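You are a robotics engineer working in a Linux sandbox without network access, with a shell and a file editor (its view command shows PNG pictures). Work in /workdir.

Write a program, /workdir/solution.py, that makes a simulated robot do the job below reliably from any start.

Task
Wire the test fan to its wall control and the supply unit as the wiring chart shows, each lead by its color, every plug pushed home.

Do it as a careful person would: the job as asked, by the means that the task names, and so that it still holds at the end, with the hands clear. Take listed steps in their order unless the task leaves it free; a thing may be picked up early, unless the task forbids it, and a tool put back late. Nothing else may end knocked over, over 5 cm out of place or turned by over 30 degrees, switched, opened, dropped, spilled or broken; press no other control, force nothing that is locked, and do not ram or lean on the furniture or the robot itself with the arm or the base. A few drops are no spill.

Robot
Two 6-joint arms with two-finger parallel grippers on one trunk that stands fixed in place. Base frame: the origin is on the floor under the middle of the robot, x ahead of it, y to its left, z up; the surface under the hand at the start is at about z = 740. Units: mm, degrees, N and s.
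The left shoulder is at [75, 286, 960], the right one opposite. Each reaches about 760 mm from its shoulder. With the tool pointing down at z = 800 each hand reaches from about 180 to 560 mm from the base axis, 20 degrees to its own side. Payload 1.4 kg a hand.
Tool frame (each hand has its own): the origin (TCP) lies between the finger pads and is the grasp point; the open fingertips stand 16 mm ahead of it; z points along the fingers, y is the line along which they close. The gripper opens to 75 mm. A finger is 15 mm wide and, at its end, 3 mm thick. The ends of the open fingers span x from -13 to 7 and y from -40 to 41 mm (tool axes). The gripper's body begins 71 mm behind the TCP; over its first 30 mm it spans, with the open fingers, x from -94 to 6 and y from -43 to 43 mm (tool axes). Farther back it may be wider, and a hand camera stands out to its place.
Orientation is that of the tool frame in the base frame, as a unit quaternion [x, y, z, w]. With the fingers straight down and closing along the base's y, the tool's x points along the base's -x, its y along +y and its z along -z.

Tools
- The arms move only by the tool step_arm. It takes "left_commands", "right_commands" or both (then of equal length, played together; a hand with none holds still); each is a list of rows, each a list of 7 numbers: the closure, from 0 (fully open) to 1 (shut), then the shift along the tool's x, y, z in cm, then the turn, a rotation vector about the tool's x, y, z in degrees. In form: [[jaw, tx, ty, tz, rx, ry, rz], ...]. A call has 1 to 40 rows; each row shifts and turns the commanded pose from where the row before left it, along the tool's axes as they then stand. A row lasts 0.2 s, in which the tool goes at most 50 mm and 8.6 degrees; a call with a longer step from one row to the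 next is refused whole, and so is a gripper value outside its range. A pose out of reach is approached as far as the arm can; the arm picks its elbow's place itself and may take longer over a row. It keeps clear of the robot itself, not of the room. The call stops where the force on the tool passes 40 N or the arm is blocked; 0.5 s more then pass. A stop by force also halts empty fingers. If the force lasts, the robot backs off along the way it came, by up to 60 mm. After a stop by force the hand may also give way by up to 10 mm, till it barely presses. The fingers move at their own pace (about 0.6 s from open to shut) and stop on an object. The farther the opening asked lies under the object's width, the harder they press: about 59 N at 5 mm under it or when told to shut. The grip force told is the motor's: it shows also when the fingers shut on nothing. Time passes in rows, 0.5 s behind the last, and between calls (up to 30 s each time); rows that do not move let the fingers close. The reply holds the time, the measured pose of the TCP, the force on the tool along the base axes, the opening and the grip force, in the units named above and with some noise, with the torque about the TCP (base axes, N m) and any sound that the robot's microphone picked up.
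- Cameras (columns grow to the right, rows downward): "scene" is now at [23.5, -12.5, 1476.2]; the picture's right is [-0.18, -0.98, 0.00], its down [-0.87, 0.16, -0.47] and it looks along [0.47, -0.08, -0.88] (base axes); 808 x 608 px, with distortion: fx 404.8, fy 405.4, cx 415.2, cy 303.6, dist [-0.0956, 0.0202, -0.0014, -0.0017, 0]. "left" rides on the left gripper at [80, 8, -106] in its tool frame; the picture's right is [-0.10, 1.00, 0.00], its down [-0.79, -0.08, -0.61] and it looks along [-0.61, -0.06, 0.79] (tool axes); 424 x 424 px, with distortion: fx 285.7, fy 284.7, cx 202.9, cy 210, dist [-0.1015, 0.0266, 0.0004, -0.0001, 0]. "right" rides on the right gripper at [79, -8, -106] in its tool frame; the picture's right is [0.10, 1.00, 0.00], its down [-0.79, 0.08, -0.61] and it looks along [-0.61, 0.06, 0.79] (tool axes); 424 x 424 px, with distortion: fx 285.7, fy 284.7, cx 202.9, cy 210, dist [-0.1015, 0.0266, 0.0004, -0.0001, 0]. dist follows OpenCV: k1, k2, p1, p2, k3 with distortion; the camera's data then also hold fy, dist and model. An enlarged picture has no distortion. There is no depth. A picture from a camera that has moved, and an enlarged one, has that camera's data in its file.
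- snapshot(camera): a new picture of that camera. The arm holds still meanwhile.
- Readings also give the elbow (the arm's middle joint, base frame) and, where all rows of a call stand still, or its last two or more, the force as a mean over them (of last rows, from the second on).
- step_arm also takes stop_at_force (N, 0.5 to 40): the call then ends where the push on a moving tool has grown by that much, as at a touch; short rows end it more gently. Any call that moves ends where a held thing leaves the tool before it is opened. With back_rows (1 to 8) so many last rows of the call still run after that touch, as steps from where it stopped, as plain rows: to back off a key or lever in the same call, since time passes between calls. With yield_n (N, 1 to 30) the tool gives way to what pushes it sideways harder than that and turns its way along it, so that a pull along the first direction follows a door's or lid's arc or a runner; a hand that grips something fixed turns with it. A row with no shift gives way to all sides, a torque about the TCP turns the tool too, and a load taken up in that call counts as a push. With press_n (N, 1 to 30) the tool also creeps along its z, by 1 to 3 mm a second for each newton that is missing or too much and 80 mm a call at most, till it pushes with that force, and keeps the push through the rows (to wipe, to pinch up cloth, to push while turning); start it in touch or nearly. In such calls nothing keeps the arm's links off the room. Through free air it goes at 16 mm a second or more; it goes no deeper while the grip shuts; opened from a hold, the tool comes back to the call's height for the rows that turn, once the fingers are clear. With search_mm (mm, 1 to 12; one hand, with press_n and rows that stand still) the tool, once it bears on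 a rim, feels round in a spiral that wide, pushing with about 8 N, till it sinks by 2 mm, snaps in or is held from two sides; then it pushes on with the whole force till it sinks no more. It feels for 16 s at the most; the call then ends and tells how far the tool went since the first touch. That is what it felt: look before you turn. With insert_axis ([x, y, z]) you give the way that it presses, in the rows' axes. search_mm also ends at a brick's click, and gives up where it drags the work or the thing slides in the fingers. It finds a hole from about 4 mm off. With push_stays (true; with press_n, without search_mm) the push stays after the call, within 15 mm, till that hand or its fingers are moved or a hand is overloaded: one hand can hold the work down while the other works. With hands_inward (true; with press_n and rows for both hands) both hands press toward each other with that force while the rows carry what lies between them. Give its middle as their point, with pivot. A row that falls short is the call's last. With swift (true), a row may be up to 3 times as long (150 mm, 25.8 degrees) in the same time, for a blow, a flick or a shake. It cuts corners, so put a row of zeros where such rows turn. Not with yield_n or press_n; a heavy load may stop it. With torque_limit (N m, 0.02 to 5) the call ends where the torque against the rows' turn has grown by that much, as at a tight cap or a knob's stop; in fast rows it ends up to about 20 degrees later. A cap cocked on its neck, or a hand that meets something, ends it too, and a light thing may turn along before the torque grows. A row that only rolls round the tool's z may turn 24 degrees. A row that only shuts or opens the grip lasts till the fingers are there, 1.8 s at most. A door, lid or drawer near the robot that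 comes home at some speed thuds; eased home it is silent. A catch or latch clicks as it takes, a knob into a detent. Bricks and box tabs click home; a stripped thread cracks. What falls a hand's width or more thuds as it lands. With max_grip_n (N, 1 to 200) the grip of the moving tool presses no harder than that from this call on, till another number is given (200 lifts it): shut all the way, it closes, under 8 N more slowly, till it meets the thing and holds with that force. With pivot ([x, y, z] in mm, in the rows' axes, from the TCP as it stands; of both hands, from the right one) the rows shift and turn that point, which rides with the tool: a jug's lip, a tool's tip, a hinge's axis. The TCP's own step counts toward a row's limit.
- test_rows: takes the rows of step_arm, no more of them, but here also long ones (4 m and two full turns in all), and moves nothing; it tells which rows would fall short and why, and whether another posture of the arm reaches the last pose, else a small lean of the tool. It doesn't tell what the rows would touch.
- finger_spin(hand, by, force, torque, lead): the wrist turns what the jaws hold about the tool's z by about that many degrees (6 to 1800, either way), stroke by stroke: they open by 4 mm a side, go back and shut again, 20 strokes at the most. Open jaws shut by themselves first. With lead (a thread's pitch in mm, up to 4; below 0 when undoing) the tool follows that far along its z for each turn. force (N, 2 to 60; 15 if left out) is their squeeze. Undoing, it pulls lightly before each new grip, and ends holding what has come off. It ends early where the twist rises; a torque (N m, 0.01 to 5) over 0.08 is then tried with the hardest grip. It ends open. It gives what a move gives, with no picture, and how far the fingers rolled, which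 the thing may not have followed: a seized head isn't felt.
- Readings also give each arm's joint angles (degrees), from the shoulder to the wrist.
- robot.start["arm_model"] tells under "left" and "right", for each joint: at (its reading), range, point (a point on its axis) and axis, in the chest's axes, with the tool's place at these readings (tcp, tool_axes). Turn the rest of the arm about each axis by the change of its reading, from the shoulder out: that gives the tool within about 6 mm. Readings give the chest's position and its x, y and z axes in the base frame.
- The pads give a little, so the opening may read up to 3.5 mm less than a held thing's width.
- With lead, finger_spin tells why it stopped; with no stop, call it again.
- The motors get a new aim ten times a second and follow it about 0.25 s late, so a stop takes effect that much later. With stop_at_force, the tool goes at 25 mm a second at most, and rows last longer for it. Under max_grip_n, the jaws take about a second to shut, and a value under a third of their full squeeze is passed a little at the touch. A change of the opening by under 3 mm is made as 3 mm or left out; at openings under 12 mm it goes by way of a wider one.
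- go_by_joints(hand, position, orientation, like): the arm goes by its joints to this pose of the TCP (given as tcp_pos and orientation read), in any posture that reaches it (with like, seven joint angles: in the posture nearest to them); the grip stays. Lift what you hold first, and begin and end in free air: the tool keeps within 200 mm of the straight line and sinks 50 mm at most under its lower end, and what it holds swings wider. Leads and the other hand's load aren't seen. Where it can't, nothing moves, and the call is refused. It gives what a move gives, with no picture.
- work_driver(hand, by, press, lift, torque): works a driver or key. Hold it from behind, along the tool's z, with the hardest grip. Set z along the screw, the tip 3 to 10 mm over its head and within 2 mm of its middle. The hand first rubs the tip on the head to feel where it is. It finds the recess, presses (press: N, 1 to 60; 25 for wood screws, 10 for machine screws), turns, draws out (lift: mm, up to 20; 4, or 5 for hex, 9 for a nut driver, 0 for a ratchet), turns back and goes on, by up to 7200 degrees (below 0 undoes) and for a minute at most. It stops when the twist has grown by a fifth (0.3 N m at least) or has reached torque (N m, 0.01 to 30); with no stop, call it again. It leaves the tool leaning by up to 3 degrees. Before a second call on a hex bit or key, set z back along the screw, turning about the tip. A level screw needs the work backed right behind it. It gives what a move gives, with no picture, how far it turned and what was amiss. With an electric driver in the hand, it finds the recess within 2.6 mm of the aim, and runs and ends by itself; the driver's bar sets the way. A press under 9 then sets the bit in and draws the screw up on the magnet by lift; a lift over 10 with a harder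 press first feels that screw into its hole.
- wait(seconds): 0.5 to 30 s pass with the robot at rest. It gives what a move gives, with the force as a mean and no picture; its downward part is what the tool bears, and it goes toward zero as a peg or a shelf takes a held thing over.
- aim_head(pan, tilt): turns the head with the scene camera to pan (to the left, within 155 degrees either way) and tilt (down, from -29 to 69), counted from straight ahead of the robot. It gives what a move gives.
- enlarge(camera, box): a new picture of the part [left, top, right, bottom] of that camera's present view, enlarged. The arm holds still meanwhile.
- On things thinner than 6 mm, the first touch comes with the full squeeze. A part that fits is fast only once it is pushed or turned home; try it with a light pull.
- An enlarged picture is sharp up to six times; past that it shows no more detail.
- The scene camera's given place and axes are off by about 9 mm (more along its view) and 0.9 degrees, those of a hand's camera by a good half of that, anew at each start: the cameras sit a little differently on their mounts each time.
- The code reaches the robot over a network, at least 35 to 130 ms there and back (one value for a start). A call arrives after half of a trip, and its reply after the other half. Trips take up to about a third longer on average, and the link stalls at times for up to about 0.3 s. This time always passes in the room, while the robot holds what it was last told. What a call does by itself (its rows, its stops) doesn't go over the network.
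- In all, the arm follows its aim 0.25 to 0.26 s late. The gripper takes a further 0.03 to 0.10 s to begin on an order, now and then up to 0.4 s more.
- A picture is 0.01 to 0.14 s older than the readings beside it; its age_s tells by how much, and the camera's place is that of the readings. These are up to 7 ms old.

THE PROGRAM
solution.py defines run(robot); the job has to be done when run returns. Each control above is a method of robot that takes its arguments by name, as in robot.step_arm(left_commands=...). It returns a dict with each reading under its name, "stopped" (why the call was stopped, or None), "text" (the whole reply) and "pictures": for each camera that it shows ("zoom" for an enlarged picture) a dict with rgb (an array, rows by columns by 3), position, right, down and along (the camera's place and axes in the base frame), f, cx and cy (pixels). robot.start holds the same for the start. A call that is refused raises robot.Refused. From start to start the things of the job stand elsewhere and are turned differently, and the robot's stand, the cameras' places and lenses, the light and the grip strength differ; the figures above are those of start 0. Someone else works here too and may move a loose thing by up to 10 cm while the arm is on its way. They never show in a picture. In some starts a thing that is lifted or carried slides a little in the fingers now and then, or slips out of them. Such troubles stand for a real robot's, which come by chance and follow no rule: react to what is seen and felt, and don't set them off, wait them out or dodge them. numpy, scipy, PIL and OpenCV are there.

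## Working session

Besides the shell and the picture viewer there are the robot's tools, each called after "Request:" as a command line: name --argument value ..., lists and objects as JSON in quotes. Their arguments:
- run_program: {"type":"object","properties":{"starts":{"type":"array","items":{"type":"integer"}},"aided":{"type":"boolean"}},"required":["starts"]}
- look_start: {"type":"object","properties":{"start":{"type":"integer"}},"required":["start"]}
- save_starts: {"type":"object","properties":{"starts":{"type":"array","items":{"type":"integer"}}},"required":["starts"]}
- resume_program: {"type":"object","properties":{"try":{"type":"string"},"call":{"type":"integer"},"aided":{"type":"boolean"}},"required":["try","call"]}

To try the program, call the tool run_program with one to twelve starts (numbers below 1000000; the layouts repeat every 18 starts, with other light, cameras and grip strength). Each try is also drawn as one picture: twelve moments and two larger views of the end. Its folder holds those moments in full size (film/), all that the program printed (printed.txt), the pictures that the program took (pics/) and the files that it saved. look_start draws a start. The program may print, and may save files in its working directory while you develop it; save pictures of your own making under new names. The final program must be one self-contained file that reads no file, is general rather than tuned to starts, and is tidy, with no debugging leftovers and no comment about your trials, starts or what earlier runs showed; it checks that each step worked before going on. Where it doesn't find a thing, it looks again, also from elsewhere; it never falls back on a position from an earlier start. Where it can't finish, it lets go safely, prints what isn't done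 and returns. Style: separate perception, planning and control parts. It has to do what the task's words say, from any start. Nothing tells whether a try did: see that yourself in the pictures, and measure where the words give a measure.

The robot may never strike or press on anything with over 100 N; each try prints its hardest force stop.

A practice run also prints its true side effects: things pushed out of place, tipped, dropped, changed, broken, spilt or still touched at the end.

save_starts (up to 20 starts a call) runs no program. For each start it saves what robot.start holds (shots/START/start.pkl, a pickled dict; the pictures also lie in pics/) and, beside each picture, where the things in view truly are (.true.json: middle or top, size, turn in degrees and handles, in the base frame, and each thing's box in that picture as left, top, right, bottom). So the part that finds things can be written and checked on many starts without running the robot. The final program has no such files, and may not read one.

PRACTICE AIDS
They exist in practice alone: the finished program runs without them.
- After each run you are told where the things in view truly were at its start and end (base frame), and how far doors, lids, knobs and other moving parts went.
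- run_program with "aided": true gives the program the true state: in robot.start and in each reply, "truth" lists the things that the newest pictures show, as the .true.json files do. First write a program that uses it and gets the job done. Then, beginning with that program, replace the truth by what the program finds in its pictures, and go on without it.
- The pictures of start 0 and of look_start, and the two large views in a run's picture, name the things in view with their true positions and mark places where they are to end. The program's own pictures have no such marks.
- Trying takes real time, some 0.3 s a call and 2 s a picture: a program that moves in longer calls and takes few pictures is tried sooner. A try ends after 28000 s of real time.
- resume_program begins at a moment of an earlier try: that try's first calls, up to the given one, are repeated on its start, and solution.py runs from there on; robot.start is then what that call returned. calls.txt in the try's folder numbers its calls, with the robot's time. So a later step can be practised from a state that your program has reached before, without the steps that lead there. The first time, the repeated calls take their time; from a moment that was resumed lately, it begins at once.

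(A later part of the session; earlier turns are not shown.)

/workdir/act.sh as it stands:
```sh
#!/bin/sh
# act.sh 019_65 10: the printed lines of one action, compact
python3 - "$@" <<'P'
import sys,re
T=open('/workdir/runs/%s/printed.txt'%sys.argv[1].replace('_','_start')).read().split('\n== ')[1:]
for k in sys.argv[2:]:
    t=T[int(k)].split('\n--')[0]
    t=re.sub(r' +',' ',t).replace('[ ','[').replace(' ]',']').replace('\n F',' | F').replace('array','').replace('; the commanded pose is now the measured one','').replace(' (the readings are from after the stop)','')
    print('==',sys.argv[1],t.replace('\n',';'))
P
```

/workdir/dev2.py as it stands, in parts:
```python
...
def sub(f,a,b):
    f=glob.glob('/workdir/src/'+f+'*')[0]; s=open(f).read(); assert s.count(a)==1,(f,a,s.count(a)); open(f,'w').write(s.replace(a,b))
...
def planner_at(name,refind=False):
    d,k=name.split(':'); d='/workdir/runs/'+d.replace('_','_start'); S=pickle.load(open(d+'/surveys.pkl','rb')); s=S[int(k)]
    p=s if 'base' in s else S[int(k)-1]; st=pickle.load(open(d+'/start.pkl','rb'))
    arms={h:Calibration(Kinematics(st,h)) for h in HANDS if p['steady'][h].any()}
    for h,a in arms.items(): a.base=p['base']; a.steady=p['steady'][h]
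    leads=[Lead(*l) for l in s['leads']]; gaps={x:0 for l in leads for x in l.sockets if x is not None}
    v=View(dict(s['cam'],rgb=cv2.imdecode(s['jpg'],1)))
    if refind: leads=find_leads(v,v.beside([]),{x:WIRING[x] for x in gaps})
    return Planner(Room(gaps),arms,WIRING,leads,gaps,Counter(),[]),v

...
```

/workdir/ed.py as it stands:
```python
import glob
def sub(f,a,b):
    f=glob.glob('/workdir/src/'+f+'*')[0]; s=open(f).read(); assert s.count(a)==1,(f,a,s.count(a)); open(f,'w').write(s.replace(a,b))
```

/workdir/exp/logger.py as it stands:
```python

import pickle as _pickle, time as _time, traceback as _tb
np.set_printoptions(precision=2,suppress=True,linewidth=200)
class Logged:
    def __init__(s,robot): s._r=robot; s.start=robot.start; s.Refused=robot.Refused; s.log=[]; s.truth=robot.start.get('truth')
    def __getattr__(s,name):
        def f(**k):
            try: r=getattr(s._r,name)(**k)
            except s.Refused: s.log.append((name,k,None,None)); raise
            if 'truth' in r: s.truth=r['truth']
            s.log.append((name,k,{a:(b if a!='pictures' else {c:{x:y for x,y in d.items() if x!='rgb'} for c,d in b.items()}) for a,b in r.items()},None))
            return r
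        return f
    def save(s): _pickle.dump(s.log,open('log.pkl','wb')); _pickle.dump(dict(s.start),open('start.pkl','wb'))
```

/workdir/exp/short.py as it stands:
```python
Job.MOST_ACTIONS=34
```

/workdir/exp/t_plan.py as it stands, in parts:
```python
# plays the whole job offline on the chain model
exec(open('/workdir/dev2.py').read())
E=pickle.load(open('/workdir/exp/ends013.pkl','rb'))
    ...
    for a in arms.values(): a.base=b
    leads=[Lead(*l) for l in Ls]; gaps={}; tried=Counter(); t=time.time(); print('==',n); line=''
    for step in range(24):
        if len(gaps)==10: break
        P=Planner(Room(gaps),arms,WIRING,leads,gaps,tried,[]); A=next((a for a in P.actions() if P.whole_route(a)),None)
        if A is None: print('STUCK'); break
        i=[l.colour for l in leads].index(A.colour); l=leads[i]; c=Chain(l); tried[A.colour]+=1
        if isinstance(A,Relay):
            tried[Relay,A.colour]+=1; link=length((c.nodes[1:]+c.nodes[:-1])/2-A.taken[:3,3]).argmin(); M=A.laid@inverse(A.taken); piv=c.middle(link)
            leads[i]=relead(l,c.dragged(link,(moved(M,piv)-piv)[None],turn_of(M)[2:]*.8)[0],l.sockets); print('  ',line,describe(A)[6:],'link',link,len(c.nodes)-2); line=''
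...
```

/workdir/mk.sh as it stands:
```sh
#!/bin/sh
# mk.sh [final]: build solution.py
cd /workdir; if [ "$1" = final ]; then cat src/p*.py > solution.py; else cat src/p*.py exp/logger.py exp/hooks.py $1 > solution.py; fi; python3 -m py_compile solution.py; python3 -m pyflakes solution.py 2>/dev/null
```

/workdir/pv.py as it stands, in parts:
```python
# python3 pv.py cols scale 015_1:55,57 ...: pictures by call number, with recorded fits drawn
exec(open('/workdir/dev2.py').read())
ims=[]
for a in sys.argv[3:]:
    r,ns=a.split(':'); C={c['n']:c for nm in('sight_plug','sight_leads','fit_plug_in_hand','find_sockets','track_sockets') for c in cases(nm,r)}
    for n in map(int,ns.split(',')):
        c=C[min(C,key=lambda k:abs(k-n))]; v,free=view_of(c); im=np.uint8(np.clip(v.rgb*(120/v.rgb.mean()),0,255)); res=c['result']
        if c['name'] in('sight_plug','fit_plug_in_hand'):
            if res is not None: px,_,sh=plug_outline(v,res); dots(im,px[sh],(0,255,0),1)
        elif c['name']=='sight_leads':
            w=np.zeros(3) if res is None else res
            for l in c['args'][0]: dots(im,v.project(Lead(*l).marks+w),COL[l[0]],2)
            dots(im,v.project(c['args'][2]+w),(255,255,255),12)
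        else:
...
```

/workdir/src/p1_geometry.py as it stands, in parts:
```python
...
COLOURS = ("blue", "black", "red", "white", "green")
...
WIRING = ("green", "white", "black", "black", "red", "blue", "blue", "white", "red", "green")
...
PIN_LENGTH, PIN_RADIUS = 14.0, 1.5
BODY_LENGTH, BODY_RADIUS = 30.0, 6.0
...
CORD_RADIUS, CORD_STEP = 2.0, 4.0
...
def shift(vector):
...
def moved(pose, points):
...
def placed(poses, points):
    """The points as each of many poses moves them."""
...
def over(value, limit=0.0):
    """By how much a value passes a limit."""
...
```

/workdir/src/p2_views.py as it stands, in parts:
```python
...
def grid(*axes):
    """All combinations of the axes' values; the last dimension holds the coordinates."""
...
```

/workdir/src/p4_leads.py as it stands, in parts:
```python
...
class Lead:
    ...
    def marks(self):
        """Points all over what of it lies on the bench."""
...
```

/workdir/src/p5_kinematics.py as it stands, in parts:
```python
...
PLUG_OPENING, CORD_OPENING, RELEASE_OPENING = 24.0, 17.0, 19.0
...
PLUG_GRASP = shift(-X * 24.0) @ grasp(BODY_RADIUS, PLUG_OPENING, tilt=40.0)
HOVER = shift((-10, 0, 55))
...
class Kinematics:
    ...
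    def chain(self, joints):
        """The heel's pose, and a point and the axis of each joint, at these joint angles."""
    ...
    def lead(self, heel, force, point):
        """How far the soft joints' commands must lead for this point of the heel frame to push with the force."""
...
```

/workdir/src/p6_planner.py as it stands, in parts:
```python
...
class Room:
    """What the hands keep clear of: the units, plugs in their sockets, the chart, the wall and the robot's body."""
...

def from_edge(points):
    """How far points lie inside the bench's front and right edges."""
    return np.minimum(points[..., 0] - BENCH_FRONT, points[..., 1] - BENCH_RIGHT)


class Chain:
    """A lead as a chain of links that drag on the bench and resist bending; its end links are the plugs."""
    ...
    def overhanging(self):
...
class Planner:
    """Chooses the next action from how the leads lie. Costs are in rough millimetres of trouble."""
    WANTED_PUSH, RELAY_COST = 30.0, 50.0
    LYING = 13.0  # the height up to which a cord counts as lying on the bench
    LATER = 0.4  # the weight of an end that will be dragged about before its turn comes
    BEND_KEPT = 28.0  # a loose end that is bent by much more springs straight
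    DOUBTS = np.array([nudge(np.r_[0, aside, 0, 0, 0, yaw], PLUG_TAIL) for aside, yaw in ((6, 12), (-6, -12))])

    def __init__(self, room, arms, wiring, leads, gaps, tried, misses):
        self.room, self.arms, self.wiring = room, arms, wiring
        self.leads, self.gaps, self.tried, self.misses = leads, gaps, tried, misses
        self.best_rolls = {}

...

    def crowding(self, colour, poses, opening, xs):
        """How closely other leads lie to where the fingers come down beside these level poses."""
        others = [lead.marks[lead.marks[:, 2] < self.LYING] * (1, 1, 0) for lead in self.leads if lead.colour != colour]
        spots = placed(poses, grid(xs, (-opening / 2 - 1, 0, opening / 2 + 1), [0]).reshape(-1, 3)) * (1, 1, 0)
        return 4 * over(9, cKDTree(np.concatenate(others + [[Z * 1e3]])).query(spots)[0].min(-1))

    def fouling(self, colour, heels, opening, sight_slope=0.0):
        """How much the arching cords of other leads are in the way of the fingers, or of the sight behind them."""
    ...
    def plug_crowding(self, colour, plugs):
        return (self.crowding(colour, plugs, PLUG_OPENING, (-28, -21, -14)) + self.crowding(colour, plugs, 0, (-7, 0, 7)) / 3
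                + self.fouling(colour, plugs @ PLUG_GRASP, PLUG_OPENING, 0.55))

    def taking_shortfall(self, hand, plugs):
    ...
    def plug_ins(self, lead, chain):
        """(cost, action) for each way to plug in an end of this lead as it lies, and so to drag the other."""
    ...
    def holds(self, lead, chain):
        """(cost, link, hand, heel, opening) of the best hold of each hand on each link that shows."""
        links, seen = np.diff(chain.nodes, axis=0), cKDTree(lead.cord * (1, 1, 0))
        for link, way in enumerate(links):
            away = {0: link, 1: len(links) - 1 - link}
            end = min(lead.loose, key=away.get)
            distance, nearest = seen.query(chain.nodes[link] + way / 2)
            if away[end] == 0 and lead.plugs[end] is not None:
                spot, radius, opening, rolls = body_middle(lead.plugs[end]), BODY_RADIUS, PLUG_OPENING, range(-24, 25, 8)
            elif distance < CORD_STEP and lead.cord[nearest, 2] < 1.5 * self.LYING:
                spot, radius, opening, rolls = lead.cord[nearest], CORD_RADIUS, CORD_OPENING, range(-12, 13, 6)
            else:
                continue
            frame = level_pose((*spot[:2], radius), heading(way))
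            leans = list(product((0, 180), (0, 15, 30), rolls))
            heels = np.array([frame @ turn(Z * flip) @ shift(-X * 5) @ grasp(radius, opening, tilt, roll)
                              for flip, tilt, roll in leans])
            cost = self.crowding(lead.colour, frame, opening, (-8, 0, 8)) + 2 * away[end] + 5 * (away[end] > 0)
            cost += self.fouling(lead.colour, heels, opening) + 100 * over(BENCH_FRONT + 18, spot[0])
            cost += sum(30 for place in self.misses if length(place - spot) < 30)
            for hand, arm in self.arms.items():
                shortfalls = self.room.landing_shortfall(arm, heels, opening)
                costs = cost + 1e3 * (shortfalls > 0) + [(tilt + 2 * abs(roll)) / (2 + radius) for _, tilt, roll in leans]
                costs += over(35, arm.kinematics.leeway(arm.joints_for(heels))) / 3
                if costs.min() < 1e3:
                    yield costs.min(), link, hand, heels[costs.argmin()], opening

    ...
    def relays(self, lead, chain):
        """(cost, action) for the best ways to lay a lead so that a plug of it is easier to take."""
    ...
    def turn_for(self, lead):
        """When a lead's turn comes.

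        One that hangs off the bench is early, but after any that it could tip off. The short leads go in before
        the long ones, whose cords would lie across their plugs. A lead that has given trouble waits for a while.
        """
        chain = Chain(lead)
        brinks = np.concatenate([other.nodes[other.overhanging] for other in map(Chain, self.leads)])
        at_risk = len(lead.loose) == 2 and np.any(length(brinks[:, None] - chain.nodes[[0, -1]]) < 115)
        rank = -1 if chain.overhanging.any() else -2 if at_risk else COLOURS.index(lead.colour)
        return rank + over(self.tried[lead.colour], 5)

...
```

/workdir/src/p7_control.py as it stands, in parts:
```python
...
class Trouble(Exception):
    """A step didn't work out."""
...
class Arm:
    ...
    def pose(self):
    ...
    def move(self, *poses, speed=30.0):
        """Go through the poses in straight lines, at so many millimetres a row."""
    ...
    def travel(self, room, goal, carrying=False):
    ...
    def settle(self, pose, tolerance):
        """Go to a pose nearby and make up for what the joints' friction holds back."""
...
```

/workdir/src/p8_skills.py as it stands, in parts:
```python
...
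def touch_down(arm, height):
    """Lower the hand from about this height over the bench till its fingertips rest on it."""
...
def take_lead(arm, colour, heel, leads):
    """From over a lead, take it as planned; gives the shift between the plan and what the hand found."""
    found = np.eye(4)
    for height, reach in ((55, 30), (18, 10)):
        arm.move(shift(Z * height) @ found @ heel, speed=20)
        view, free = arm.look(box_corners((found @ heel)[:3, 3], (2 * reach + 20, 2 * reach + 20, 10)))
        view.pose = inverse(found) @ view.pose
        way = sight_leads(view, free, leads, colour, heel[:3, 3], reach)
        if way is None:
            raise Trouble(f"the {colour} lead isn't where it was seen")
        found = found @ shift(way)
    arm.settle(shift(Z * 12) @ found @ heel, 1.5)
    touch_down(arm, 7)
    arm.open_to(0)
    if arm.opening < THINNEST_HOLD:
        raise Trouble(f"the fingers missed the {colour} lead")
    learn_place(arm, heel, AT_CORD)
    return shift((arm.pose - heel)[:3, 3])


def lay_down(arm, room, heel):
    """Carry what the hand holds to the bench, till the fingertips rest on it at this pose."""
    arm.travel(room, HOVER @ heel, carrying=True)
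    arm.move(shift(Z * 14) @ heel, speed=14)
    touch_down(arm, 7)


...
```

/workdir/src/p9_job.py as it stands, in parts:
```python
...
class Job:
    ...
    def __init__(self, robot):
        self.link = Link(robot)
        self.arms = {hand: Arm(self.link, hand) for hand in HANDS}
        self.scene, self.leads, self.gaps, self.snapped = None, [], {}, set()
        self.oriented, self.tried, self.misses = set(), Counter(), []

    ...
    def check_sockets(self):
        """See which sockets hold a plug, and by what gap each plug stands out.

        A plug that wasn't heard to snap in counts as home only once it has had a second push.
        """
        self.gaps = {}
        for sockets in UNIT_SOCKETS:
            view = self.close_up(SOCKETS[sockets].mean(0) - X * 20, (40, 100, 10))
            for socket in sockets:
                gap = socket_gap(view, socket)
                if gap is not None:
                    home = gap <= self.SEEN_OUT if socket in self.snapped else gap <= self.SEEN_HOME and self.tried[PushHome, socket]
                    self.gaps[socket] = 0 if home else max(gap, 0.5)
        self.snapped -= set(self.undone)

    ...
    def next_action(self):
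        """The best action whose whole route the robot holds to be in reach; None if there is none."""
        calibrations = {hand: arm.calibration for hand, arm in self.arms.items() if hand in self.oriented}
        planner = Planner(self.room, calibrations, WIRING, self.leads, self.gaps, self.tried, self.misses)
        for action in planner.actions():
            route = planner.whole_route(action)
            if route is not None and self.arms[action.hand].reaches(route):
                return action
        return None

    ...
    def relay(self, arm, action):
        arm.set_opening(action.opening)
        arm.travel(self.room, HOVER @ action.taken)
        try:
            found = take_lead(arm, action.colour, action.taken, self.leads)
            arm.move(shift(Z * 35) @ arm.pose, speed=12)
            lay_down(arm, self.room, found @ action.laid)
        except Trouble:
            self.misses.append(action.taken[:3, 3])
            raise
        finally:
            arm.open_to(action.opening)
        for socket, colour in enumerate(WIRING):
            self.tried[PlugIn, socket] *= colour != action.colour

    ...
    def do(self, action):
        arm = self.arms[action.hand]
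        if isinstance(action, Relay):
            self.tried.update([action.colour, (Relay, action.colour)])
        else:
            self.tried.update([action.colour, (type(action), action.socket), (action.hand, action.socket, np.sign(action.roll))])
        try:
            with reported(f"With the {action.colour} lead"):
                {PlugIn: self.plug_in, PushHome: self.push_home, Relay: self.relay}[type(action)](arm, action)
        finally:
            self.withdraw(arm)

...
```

View /workdir/pics/m.png

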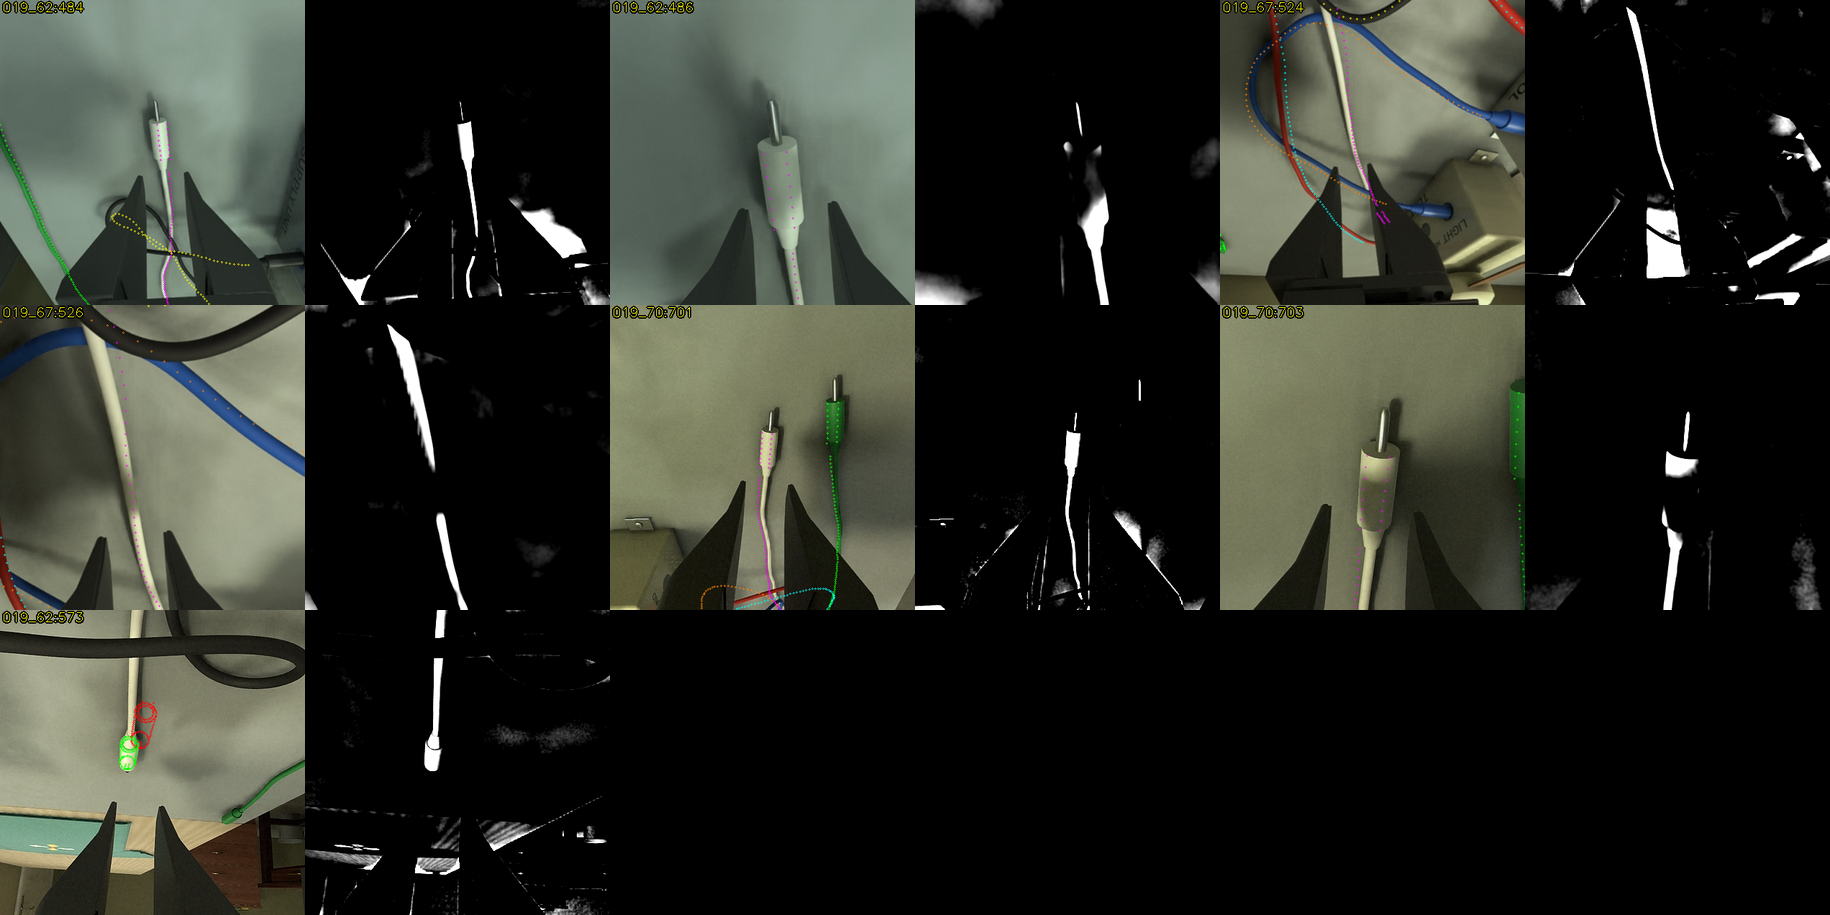

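```bash
cd /workdir && cat > /tmp/e.py <<'E'
import sys; sys.path.insert(0,'/workdir')
from ed import sub
sub('p8','''        if way is None:
            raise Trouble(f"the {colour} lead isn't where it was seen")
        found = found @ shift(way)
''','''        if way is not None:
            found = found @ shift(way)
        elif needed:
            raise Trouble(f"the {colour} lead isn't where it was seen")
''')
sub('p8','for height, reach in ((55, 30), (18, 10)):','for height, reach, needed in ((55, 30, True), (18, 10, False)):')
sub('p8','''    """Carry what the hand holds to the bench, till the fingertips rest on it at this pose."""
    arm.travel(room, HOVER @ heel, carrying=True)
    arm.move(shift(Z * 14) @ heel, speed=14)
    touch_down(arm, 7)
''','''    """Carry what the hand holds to this pose on the bench, but don't press on cords that may lie there."""
    arm.travel(room, HOVER @ heel, carrying=True)
    arm.move(shift(Z * 14) @ heel, speed=14)
    arm.settle(shift(Z * 5) @ heel, 2.0)
''')
sub('p6','''    def crowding(self, colour, poses, opening, xs):
        """How closely other leads lie to where the fingers come down beside these level poses."""
        others = [lead.marks[lead.marks[:, 2] < self.LYING] * (1, 1, 0) for lead in self.leads if lead.colour != colour]
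        spots = placed(poses, grid(xs, (-opening / 2 - 1, 0, opening / 2 + 1), [0]).reshape(-1, 3)) * (1, 1, 0)
        return 4 * over(9, cKDTree(np.concatenate(others + [[Z * 1e3]])).query(spots)[0].min(-1))
''','''    def crowding(self, colour, poses, xs, width):
        """How closely other leads lie to spots along these level poses, spread over a width."""
        others = [lead.marks[lead.marks[:, 2] < self.LYING] * (1, 1, 0) for lead in self.leads if lead.colour != colour]
        spots = placed(poses, grid(xs, np.unique(np.linspace(-width / 2, width / 2, 5)), [0]).reshape(-1, 3)) * (1, 1, 0)
        return over(9, cKDTree(np.concatenate(others + [[Z * 1e3]])).query(spots)[0].min(-1))
''')
sub('p6','''        return (self.crowding(colour, plugs, PLUG_OPENING, (-28, -21, -14)) + self.crowding(colour, plugs, 0, (-7, 0, 7)) / 3
                + self.fouling(colour, plugs @ PLUG_GRASP, PLUG_OPENING, 0.55))
''','''        return (self.TREADING * self.crowding(colour, plugs, (-23, -19), PLUG_OPENING + 3)
                + 2.5 * self.crowding(colour, plugs, (-35, -28, -14, -7, 0, 7), 0)
                + self.fouling(colour, plugs @ PLUG_GRASP, PLUG_OPENING, 0.55))
''')
sub('p6','self.crowding(lead.colour, frame, opening, (-8, 0, 8)) + 2','self.TREADING * self.crowding(lead.colour, frame, (-6, 0, 6), opening + 3) + 2')
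sub('p6','''    LYING = 13.0  #''','''    TREADING = 16.0  # for each millimetre of crowding at the fingertips: a cord that they tread on may catch on them
    LYING = 13.0  #''')
sub('p6','''    def __init__(self, room, arms, wiring, leads, gaps, tried, misses):
        self.room, self.arms, self.wiring = room, arms, wiring
        self.leads, self.gaps, self.tried, self.misses = leads, gaps, tried, misses
''','''    def __init__(self, arms, wiring, leads, gaps, history):
        self.room, self.arms, self.wiring, self.leads, self.gaps = Room(gaps), arms, wiring, leads, gaps
        self.tried, self.misses, self.latest = history.tried, history.misses, history.latest
''')
sub('p6','''def from_edge(points):''','''class History:
    """What has been tried how often, where a lead was missed, and which lead was handled last."""

    def __init__(self):
        self.tried, self.misses, self.latest = Counter(), [], None

    def note(self, action):
        self.latest = action.colour
        if isinstance(action, Relay):
            self.tried.update([action.colour, (Relay, action.colour)])
        else:
            self.tried.update([action.colour, (type(action), action.socket), (action.hand, action.socket, np.sign(action.roll))])


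def from_edge(points):''')
sub('p6','''        One that hangs off the bench is early, but after any that it could tip off. The short leads go in before
        the long ones, whose cords would lie across their plugs. A lead that has given trouble waits for a while.
''','''        One that hangs off the bench is early, but after any that it could tip off. Next is the one handled last,
        which lies on top. The short leads go in before the long ones, whose cords would lie across their plugs.
        A lead that has given trouble waits for a while.
''')
sub('p6','''        rank = -1 if chain.overhanging.any() else -2 if at_risk else COLOURS.index(lead.colour)
''','''        if from_edge(chain.nodes[[0, -1]]).min() < 10:
            rank = -1
        else:
            rank = -2 if at_risk else -0.5 if lead.colour == self.latest else COLOURS.index(lead.colour)
''')
sub('p9','self.oriented, self.tried, self.misses = set(), Counter(), []','self.oriented, self.history = set(), History()')
sub('p9','''                    home = gap <= self.SEEN_OUT if socket in self.snapped else gap <= self.SEEN_HOME and self.tried[PushHome, socket]
''','''                    pushed = self.history.tried[PushHome, socket]
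                    home = gap <= self.SEEN_OUT if socket in self.snapped else gap <= self.SEEN_HOME and pushed
''')
sub('p9','Planner(self.room, calibrations, WIRING, self.leads, self.gaps, self.tried, self.misses)','Planner(calibrations, WIRING, self.leads, self.gaps, self.history)')
sub('p9','self.misses.append','self.history.misses.append')
sub('p9','self.tried[PlugIn, socket] *=','self.history.tried[PlugIn, socket] *=')
sub('p9','''        if isinstance(action, Relay):
            self.tried.update([action.colour, (Relay, action.colour)])
        else:
            self.tried.update([action.colour, (type(action), action.socket), (action.hand, action.socket, np.sign(action.roll))])
''','''        self.history.note(action)
''')
s=open('/workdir/dev2.py').read().replace('Planner(Room(gaps),arms,WIRING,leads,gaps,Counter(),[])','Planner(arms,WIRING,leads,gaps,History())'); open('/workdir/dev2.py','w').write(s)
s=open('/workdir/exp/t_plan.py').read().replace('Planner(Room(gaps),arms,WIRING,leads,gaps,tried,[])','Planner(arms,WIRING,leads,gaps,H)').replace('tried=Counter()','H=History()').replace('tried[A.colour]+=1','H.note(A)').replace('tried[Relay,A.colour]+=1; ',''); open('/workdir/exp/t_plan.py','w').write(s)
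E
python3 /tmp/e.py && ./mk.sh exp/short.py; ./act.sh 019_76 12 15 16 | cut -c1-2300; ./act.sh 019_63 12; cat src/p7*
```

```text
== 019_76 588 t568 PlugIn right red ->8 roll -40 from [-98. -591.] -96; 591 sight (([-9.2, -18.5, 0.]), ([0., 0., -5.])); 593 sight (([-0.6, -10.3, 0.]), ([0., 0., -2.])); 598 touch z 2.2 lag -8.2; 599 in hand [-11.6 -3.2 5.] [0. -7.6 2.6]; 606 touch z 2.0 lag -7.3; 607 in hand [-3.7 -3.2 5.2] [0. -7.4 2.9]; 614 touch z 1.8 lag -7.8; 615 in hand [0.1 -3. 4.9] [0. -7.6 3.1]; width 11.0; 616 learn 4 [4.9 8.3 -2.1] [0. 0. 0.]; 619 learn 0.5 [0.9 -0.7 2.6] [-0.1 0.7 -0.]; 620 in hand [3.2 0.4 4.4] [0. -8.4 0.6]; 622 in hand [2.8 0.4 4.4] [0. -8.5 0.5]; 623 d -18.0 [3.1 -0.7] rear [2.6 5.2] lag 3; 625 d -15.3 [1.4 -1.4] rear [1.1 3.7] lag 4; 627 d -12.3 [0. -0.7] rear [-0.1 3.4] lag 4; 629 d -8.0 [-0.3 0.1] rear [-0.3 2.6] lag 4; 631 d -4.5 [-0.1 0.5] rear [0.1 1.8] lag 4; 633 d -3.0 [0. -0.2] rear [0.1 0.7] lag 4; 635 d -0.8 [-0.3 -0.2] rear [-0.2 -0.1] lag 4; 637 d 1.7 [-0.2 0.1] rear [0.1 -0.6] lag 4; 639 d 3.1 [0.1 -0.6] rear [0.4 -1.8] lag 4; 641 d 5.2 [0.2 0.7] rear [0.6 -1.2] lag 4; 643 d 8.1 [0.8 0.3] rear [1.2 -2.6] lag 3; 645 d 9.5 [0.5 -0.4] rear [0.9 -3.8] lag 4; 647 d 9.8 [0.5 -0.4] rear [0.6 -3.9] lag 6; 649 d 9.5 [0.7 -0.4] rear [0.3 -3.7] lag 8 | F [9. 0. 0.] ; 651 d 8.7 [-0.1 2.] rear [0.8 -1.3] lag 41 | F [12. -0.3 0.4] ; 653 d 8.7 [-0. 2.2] rear [0.7 -1.1] lag 59 | F [15. -0.5 0.8] ; 655 d 8.9 [-0.1 2.2] rear [0.6 -1.2] lag 73 | F [18. -0.6 1.1] ; 657 d 8.7 [-0.1 2.2] rear [0.5 -1.1] lag 86 | F [20. -0.8 1.4] ; 659 d 8.8 [-0.1 2.3] rear [0.4 -1.1] lag 95;At socket 9: the right arm didn't get there: stopped in row 2 (right hand): the arm was blocked (hand on something outside).; 663 d 7.2 [0.1 1.5] rear [-0. -0.7] lag 0; LEFT 8 NOT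 snapped 3.0; gaps - - -2.0 -2.0 -2.0 -2.0 -2.0 - - -
== 019_76 741 t718 PlugIn right white ->1 roll 0 from [-104. 97.] 80; 744 sight (([3.1, 9.7, 0.]), ([0., 0., 1.])); 746 sight (([0.3, 7.5, 0.]), ([0., 0., 1.])); 751 touch z 2.9 lag -10.9; 752 in hand [-3.7 -0.2 -0.] [0. 1.6 0.9]; 761 touch z 3.1 lag -8.3; 762 in hand [-2.1 1. -0.1] [0. 1. 0.8]; width 14.2;With the white lead: the fingers didn't close on the white plug alone.; gaps - - -2.0 -2.0 -2.0 -2.0 -2.0 - - -
== 019_76 773 t758 PlugIn right white ->7 roll -40 from [-68. -477.] -45; 776 sight (([0.2, -3. , 0.]), ([0., 0., 2.])); 778 sight (([1.2, -2.3, 0.]), ([0., 0., -2.])); 784 touch z -0.2 lag -7.7; 785 in hand [0.8 -1.3 0.4] [-0. 4.4 -0.1];With the white lead: the right arm didn't get there: stopped in row 1 (right hand): the force on the tool passed its limit at 40 N.; gaps - - -2.0 -2.0 -2.0 -2.0 -2.0 - - -
== 019_63 596 t626 PlugIn right red ->8 roll -50 from [-91. -269.] -60; 599 sight (([-0.4, -4.2, 0.]), ([0., 0., -0.])); 601 sight (([2.7, -2.8, 0.]), ([0., 0., -1.])); 609 touch z 1.8 lag -12.0; 610 in hand [13.6 -3.9 0.8] [-0. 12. 2.1]; 615 touch z 1.4 lag -6.1; 616 in hand [20.4 -4.4 -0.5] [0. 11.1 1.7]; 621 touch z 1.1 lag -7.2; 622 in hand [15.3 2.1 0.8] [-0. 11.5 4.5]; 628 touch z 0.9 lag -8.1; 629 in hand [13.6 7. 4.1] [0. 10.9 3.4];With the red lead: the fingers don't get down beside the red plug.; gaps - - -1.5 -2.0 -2.0 -1.5 -1.5 - - -
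# ======================================================================================
# Control
# ======================================================================================

class Trouble(Exception):
    """A step didn't work out."""


@contextmanager
def reported(occasion):
    """Tell of a trouble and go on."""
    try:
        yield
    except Trouble as trouble:
        print(f"{occasion}: {trouble}.")


class Link:
    """The robot, with its latest readings and a count of the snaps that it has heard."""

    def __init__(self, robot):
        self.robot, self.reading, self.snaps = robot, robot.start, 0

    def call(self, control, **arguments):
        try:
            reply = getattr(self.robot, control)(**arguments)
        except self.robot.Refused as refusal:
            raise Trouble(f"the robot refused {control}: {refusal}") from refusal
        if "left_tcp_pos" in reply:
            self.reading = reply
        self.snaps += "snap" in str(reply.get("heard"))
        return reply

    def picture(self, camera, box=None):
        if box is None:
            return self.call("snapshot", camera=camera)["pictures"][camera]
        return self.call("enlarge", camera=camera, box=box)["pictures"]["zoom"]


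class Arm:
    """One arm with its gripper and camera. Poses are the heel's true ones, in the bench frame."""
    MOST_ROWS = 40

    def __init__(self, link, hand):
        self.link, self.hand = link, hand
        self.kinematics = Kinematics(link.robot.start, hand)
        self.calibration = Calibration(self.kinematics)
        self.command, self.command_known, self.closure = self.reading, True, 0.0
        self.lens = View(link.robot.start["pictures"][hand])
        self.mount, self.mount_known = inverse(self.reading) @ self.lens.given_pose, False
        self.measure_mount(self.lens)

    @property
    def reading(self):
        position, orientation = (self.link.reading[f"{self.hand}_{name}"] for name in ("tcp_pos", "orientation"))
        return pose_of(position, Rotation.from_quat(orientation).as_matrix()) @ shift(HEEL)

    @property
    def pose(self):
        return self.calibration.true_pose(self.reading)

    @property
    def lag(self):
        """How far the command lies beyond the reading, along the bench's axes."""
        return self.calibration.base[:3, :3] @ (self.command - self.reading)[:3, 3]

    @property
    def opening(self):
        return self.link.reading[f"{self.hand}_width"]

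    def measure_mount(self, view):
        """Find where the camera sits on the hand, from a picture that shows the fingers well."""
        view.pose = self.mount
        mount = fit_camera_mount(view, self.opening)
        if mount is not None:
            self.mount, self.mount_known = mount, True

    def look(self, around=None):
        """A new view of the hand camera, enlarged around these points, and its mask of the fingers."""
        self.lens.pose = self.pose @ self.mount
        box = None if around is None else self.lens.box_around(around)
        view = View(self.link.picture(self.hand, box), self.lens.pose)
        return view, beside_fingers(view, self.pose, self.opening)

    def rows(self, commands):
        tcps = [pose @ shift(-HEEL) for pose in [self.command, *commands]]
        steps = [inverse(before) @ after for before, after in zip(tcps, tcps[1:])]
        return {f"{self.hand}_commands": [np.r_[self.closure, step[:3, 3] / 10, turn_of(step)].tolist()
                                          for step in steps]}

    def reaches(self, poses):
        """Whether the robot itself holds these poses to be in reach, one after the other."""
        picks = np.unique(np.linspace(0, len(poses) - 1, self.MOST_ROWS).round().astype(int))
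        commands = [self.calibration.reading_for(poses[k]) for k in picks]
        return "fall short" not in self.link.call("test_rows", **self.rows(commands))["text"]

    def send(self, commands):
        """Play commands, one a row; they are poses as the motors would read them."""
        for first in range(0, len(commands), self.MOST_ROWS):
            part = commands[first:first + self.MOST_ROWS]
            reply = self.link.call("step_arm", **self.rows(part))
            if reply["stopped"] or "out of reach" in reply["text"]:
                self.command, self.command_known = self.reading, False
                raise Trouble(f"the {self.hand} arm didn't get there: {reply['stopped'] or 'out of reach'}")
            self.command = part[-1]

    def move(self, *poses, speed=30.0):
        """Go through the poses in straight lines, at so many millimetres a row."""
        commands = [self.command]
        for pose in poses:
            commands += straight_path(commands[-1], self.calibration.reading_for(pose), speed, 7.0)
        self.send(commands[1:])

    def move_by(self, way, speed=4.0):
        """Shift the command, so that the lead it has against the joints' friction is kept."""
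        goal = shift(way @ self.calibration.base[:3, :3]) @ self.command
        self.send(straight_path(self.command, goal, speed, 7.0))

    def travel(self, room, goal, carrying=False):
        poses, _ = room.route(self.calibration, self.calibration.true_pose(self.command), goal, carrying)
        self.move(*poses, speed=22 if carrying else 40)

    def park(self, room):
        """Draw the arm back out of the view and out of the other arm's way."""
        self.calibration.passing[:] = 0
        parked = self.calibration.pose_at(PARKED)
        with suppress(Trouble):
            self.travel(room, parked)
        if not self.command_known:
            command = self.calibration.reading_for(parked)
            tcp = command @ shift(-HEEL)
            reply = self.link.call("go_by_joints", hand=self.hand, position=tcp[:3, 3].tolist(),
                                   orientation=Rotation.from_matrix(tcp[:3, :3]).as_quat().tolist(),
                                   like=np.insert(PARKED, 2, 0).tolist())
            if reply["stopped"]:
                self.command = self.reading
                raise Trouble(f"the {self.hand} arm didn't get back: {reply['stopped']}")
            self.command, self.command_known = command, True

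    def settle(self, pose, tolerance):
        """Go to a pose nearby and make up for what the joints' friction holds back."""
        self.move(pose, speed=10)
        for _ in range(3):
            miss = pose[:3, 3] - self.pose[:3, 3]
            if length(miss) > tolerance:
                self.move_by(0.8 * miss)

    def push(self, pose, force, point):
        """Hold a pose while this point of the heel frame pushes with a force."""
        goal = self.kinematics.pushing(self.calibration.reading_for(pose), force @ self.calibration.base[:3, :3], point)
        self.send(straight_path(self.command, goal, 20, 5, at_least=2))

    def ease_off(self):
        """Take a push back, in two stages, as the arm straightens out."""
        for share in (0.7, 1.0):
            path = straight_path(self.command, self.reading, 20, 5, at_least=2)
            self.send(path[:int(np.ceil(share * len(path)))])

    def set_opening(self, opening):
        """The opening to take up in the next move."""
        self.closure = 1 - opening / FULL_OPENING

    def open_to(self, opening):
        self.set_opening(opening)
        self.send([self.command] * 2)
```

```bash
cd /workdir && (timeout 280 python3 exp/t_plan.py > /tmp/o1; grep -c link /tmp/o1; grep -c STUCK /tmp/o1; awk '/^==/{printf "\n%s: ",$2;next}{gsub(/ at \[.*/,"");printf "%s|",$0}' /tmp/o1 | tr -s ' '); python3 pv.py 5 0.9 019_63:599,601,610,616,629 019_76:746,762,785,599,659
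```

```text
53
0

0: right blue| r5 l6 r2 r3 left red| l8 r4 r1 r7 r0 r9 3s|
1: right black| right black| right red| r4 right red| r8 right blue| r5 r6 r3 r2 r7 r1 r0 r9 4s|
2: left blue| left blue| l6 l5 right black| r3 l2 right red| l8 left red| r4 r1 l7 r9 l0 4s|
3: left blue| l6 left blue| l5 r2 right black| r3 l8 left red| r4 l7 l1 r9 l0 3s|
4: right blue| r6 r5 right black| right black| r3 right black| r2 right red| r4 r8 right white| r1 r7 r0 right green| r9 6s|
6: left blue| l6 left blue| l5 left black| r2 right black| l3 left red| r8 r4 right white| l7 l1 r9 left green| l0 5s|
9: right blue| r6 r5 r2 right black| r3 left red| right red| l4 right red| r8 r1 r7 r0 r9 4s|
11: left blue| l5 left blue| l6 left black| l3 l2 l8 l4 l7 l1 l0 right green| l9 6s|
12: r5 right blue| r6 right black| left black| r2 l3 l8 r4 l1 l7 r9 r0 3s|
13: l6 left blue| r5 l3 l2 l4 l8 l7 l1 l0 l9 2s|
15: left blue| left blue| right blue| l6 l5 right black| r2 right black| r3 right red| r4 r8 l7 r1 l0 r9 4s|
16: left blue| l6 l5 right black| r3 left black| l2 r4 r8 r1 r7 r9 left green| l0 3s|
```

View /workdir/pics/m.png

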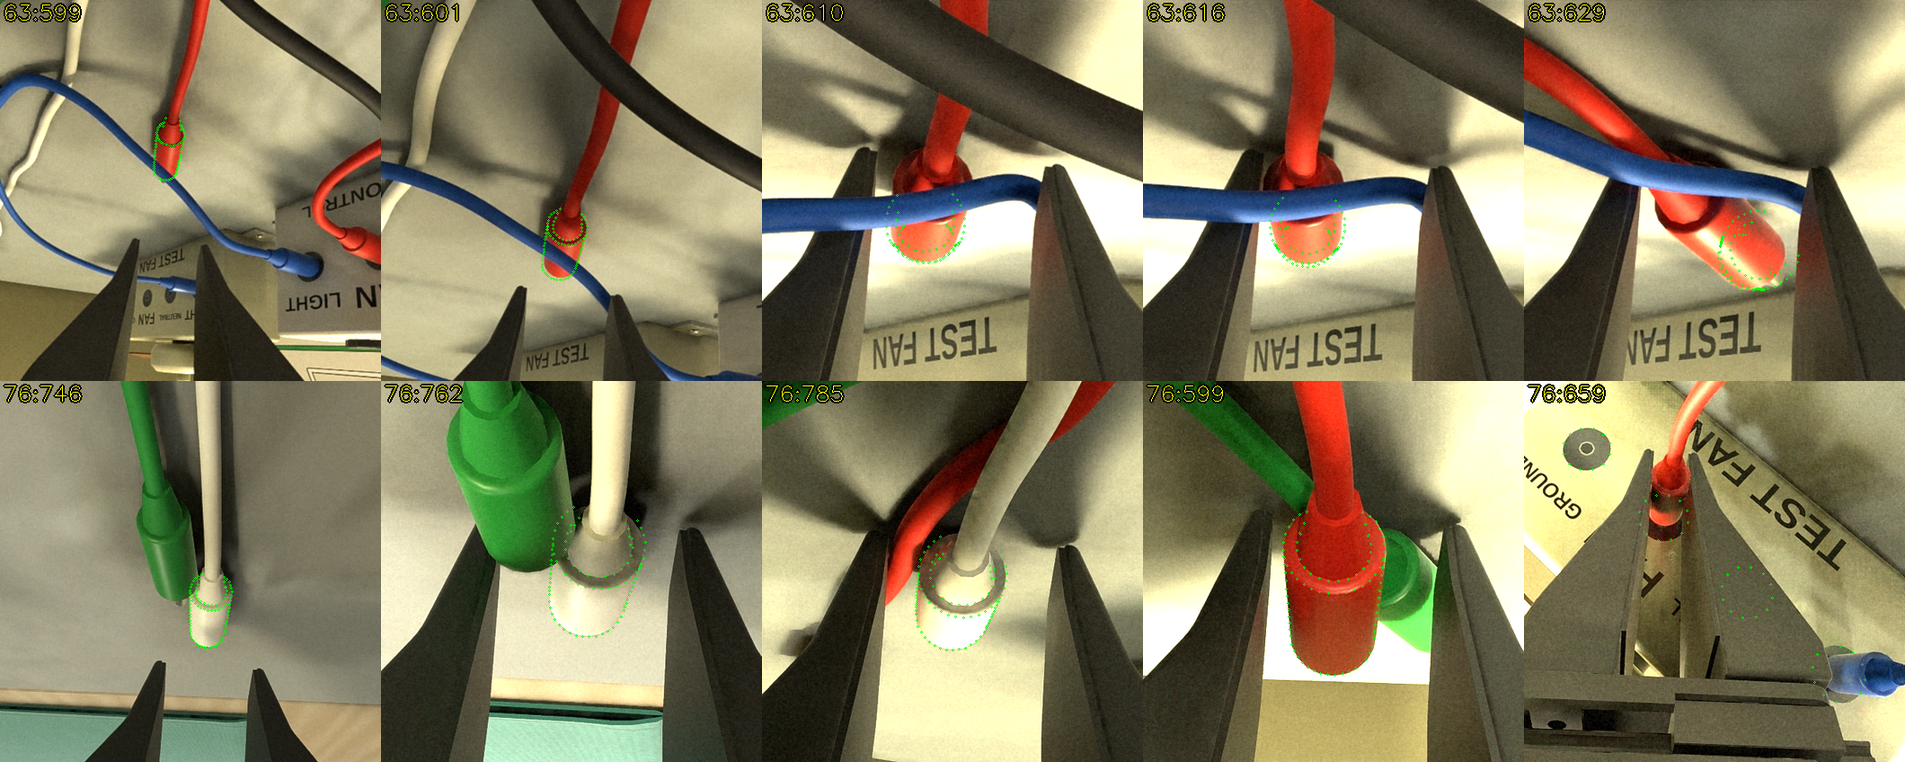

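```bash
cd /workdir && grep -n "def marks" -B3 -A8 src/p4*; cat > /tmp/a.py <<'E'
exec(open('/workdir/dev2.py').read())
for n in ('019_63:12','019_76:12','019_76:15','019_77:8','019_66:10'):
    P,v=planner_at(n); c='white' if n.endswith('15') else 'red'; l=[l for l in P.leads if l.colour==c][0]; ch=Chain(l)
    print(n,[(round(float(P.fouling(c,p@PLUG_GRASP,PLUG_OPENING,.55))),round(float(P.plug_crowding(c,p)))) for p in l.plugs if p is not None],min([x for x,_ in P.plug_ins(l,ch)],default=0),min(x for x,_ in P.relays(l,ch)))
E
python3 /tmp/a.py
```

```text
29-        return [end for end in (0, 1) if self.sockets[end] is None]
30-
31-    @property
32:    def marks(self):
33-        """Points all over what of it lies on the bench."""
34-        body = grid(np.arange(-1, -BODY_LENGTH, -CORD_STEP), (-3.5, 3.5), [0]).reshape(-1, 3)
35-        return np.concatenate([self.cord] + [moved(plug, body) for plug in self.plugs if plug is not None])
36-
37-
38-def arc_lengths(path):
39-    return np.r_[0, np.cumsum(length(np.diff(path, axis=0)))]
40-
019_63:12 [(80, 80)] 93.78221174789726 70.78900529607841
019_76:12 [(0, 0)] 15.69834377301137 15.655109332655249
019_76:15 [(0, 116), (0, 3)] 46.063615225803176 55.82386105931253
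019_77:8 [(0, 136)] 145.99978012224696 26.246387144925365
019_66:10 [(0, 101)] 107.8032480532976 42.439193348702105
```

```bash
cd /workdir && python3 - <<'E'
from ed import sub
sub('p4','''        body = grid(np.arange(-1, -BODY_LENGTH, -CORD_STEP), (-3.5, 3.5), [0]).reshape(-1, 3)
        return np.concatenate([self.cord] + [moved(plug, body) for''','''        body = grid(np.arange(-1, -BODY_LENGTH, -CORD_STEP), (-3.5, 3.5), [0]).reshape(-1, 3)
        pin = np.outer((0.5, 1), X * PIN_LENGTH)
        return np.concatenate([self.cord] + [moved(plug, [*body, *pin]) for''')
sub('p6','return 5 * np.minimum(over(11','return 7 * np.minimum(over(11')
E
./mk.sh exp/short.py; python3 /tmp/a.py
```

```text
019_63:12 [(112, 112)] 125.78221174789726 79.54564407259512
019_76:12 [(0, 0)] 15.69834377301137 15.655109332655249
019_76:15 [(0, 116), (0, 98)] 141.6037458151212 56.905398990842905
019_77:8 [(0, 136)] 145.99978012224696 26.246387144925365
019_66:10 [(0, 101)] 107.8032480532976 42.439193348702105
```

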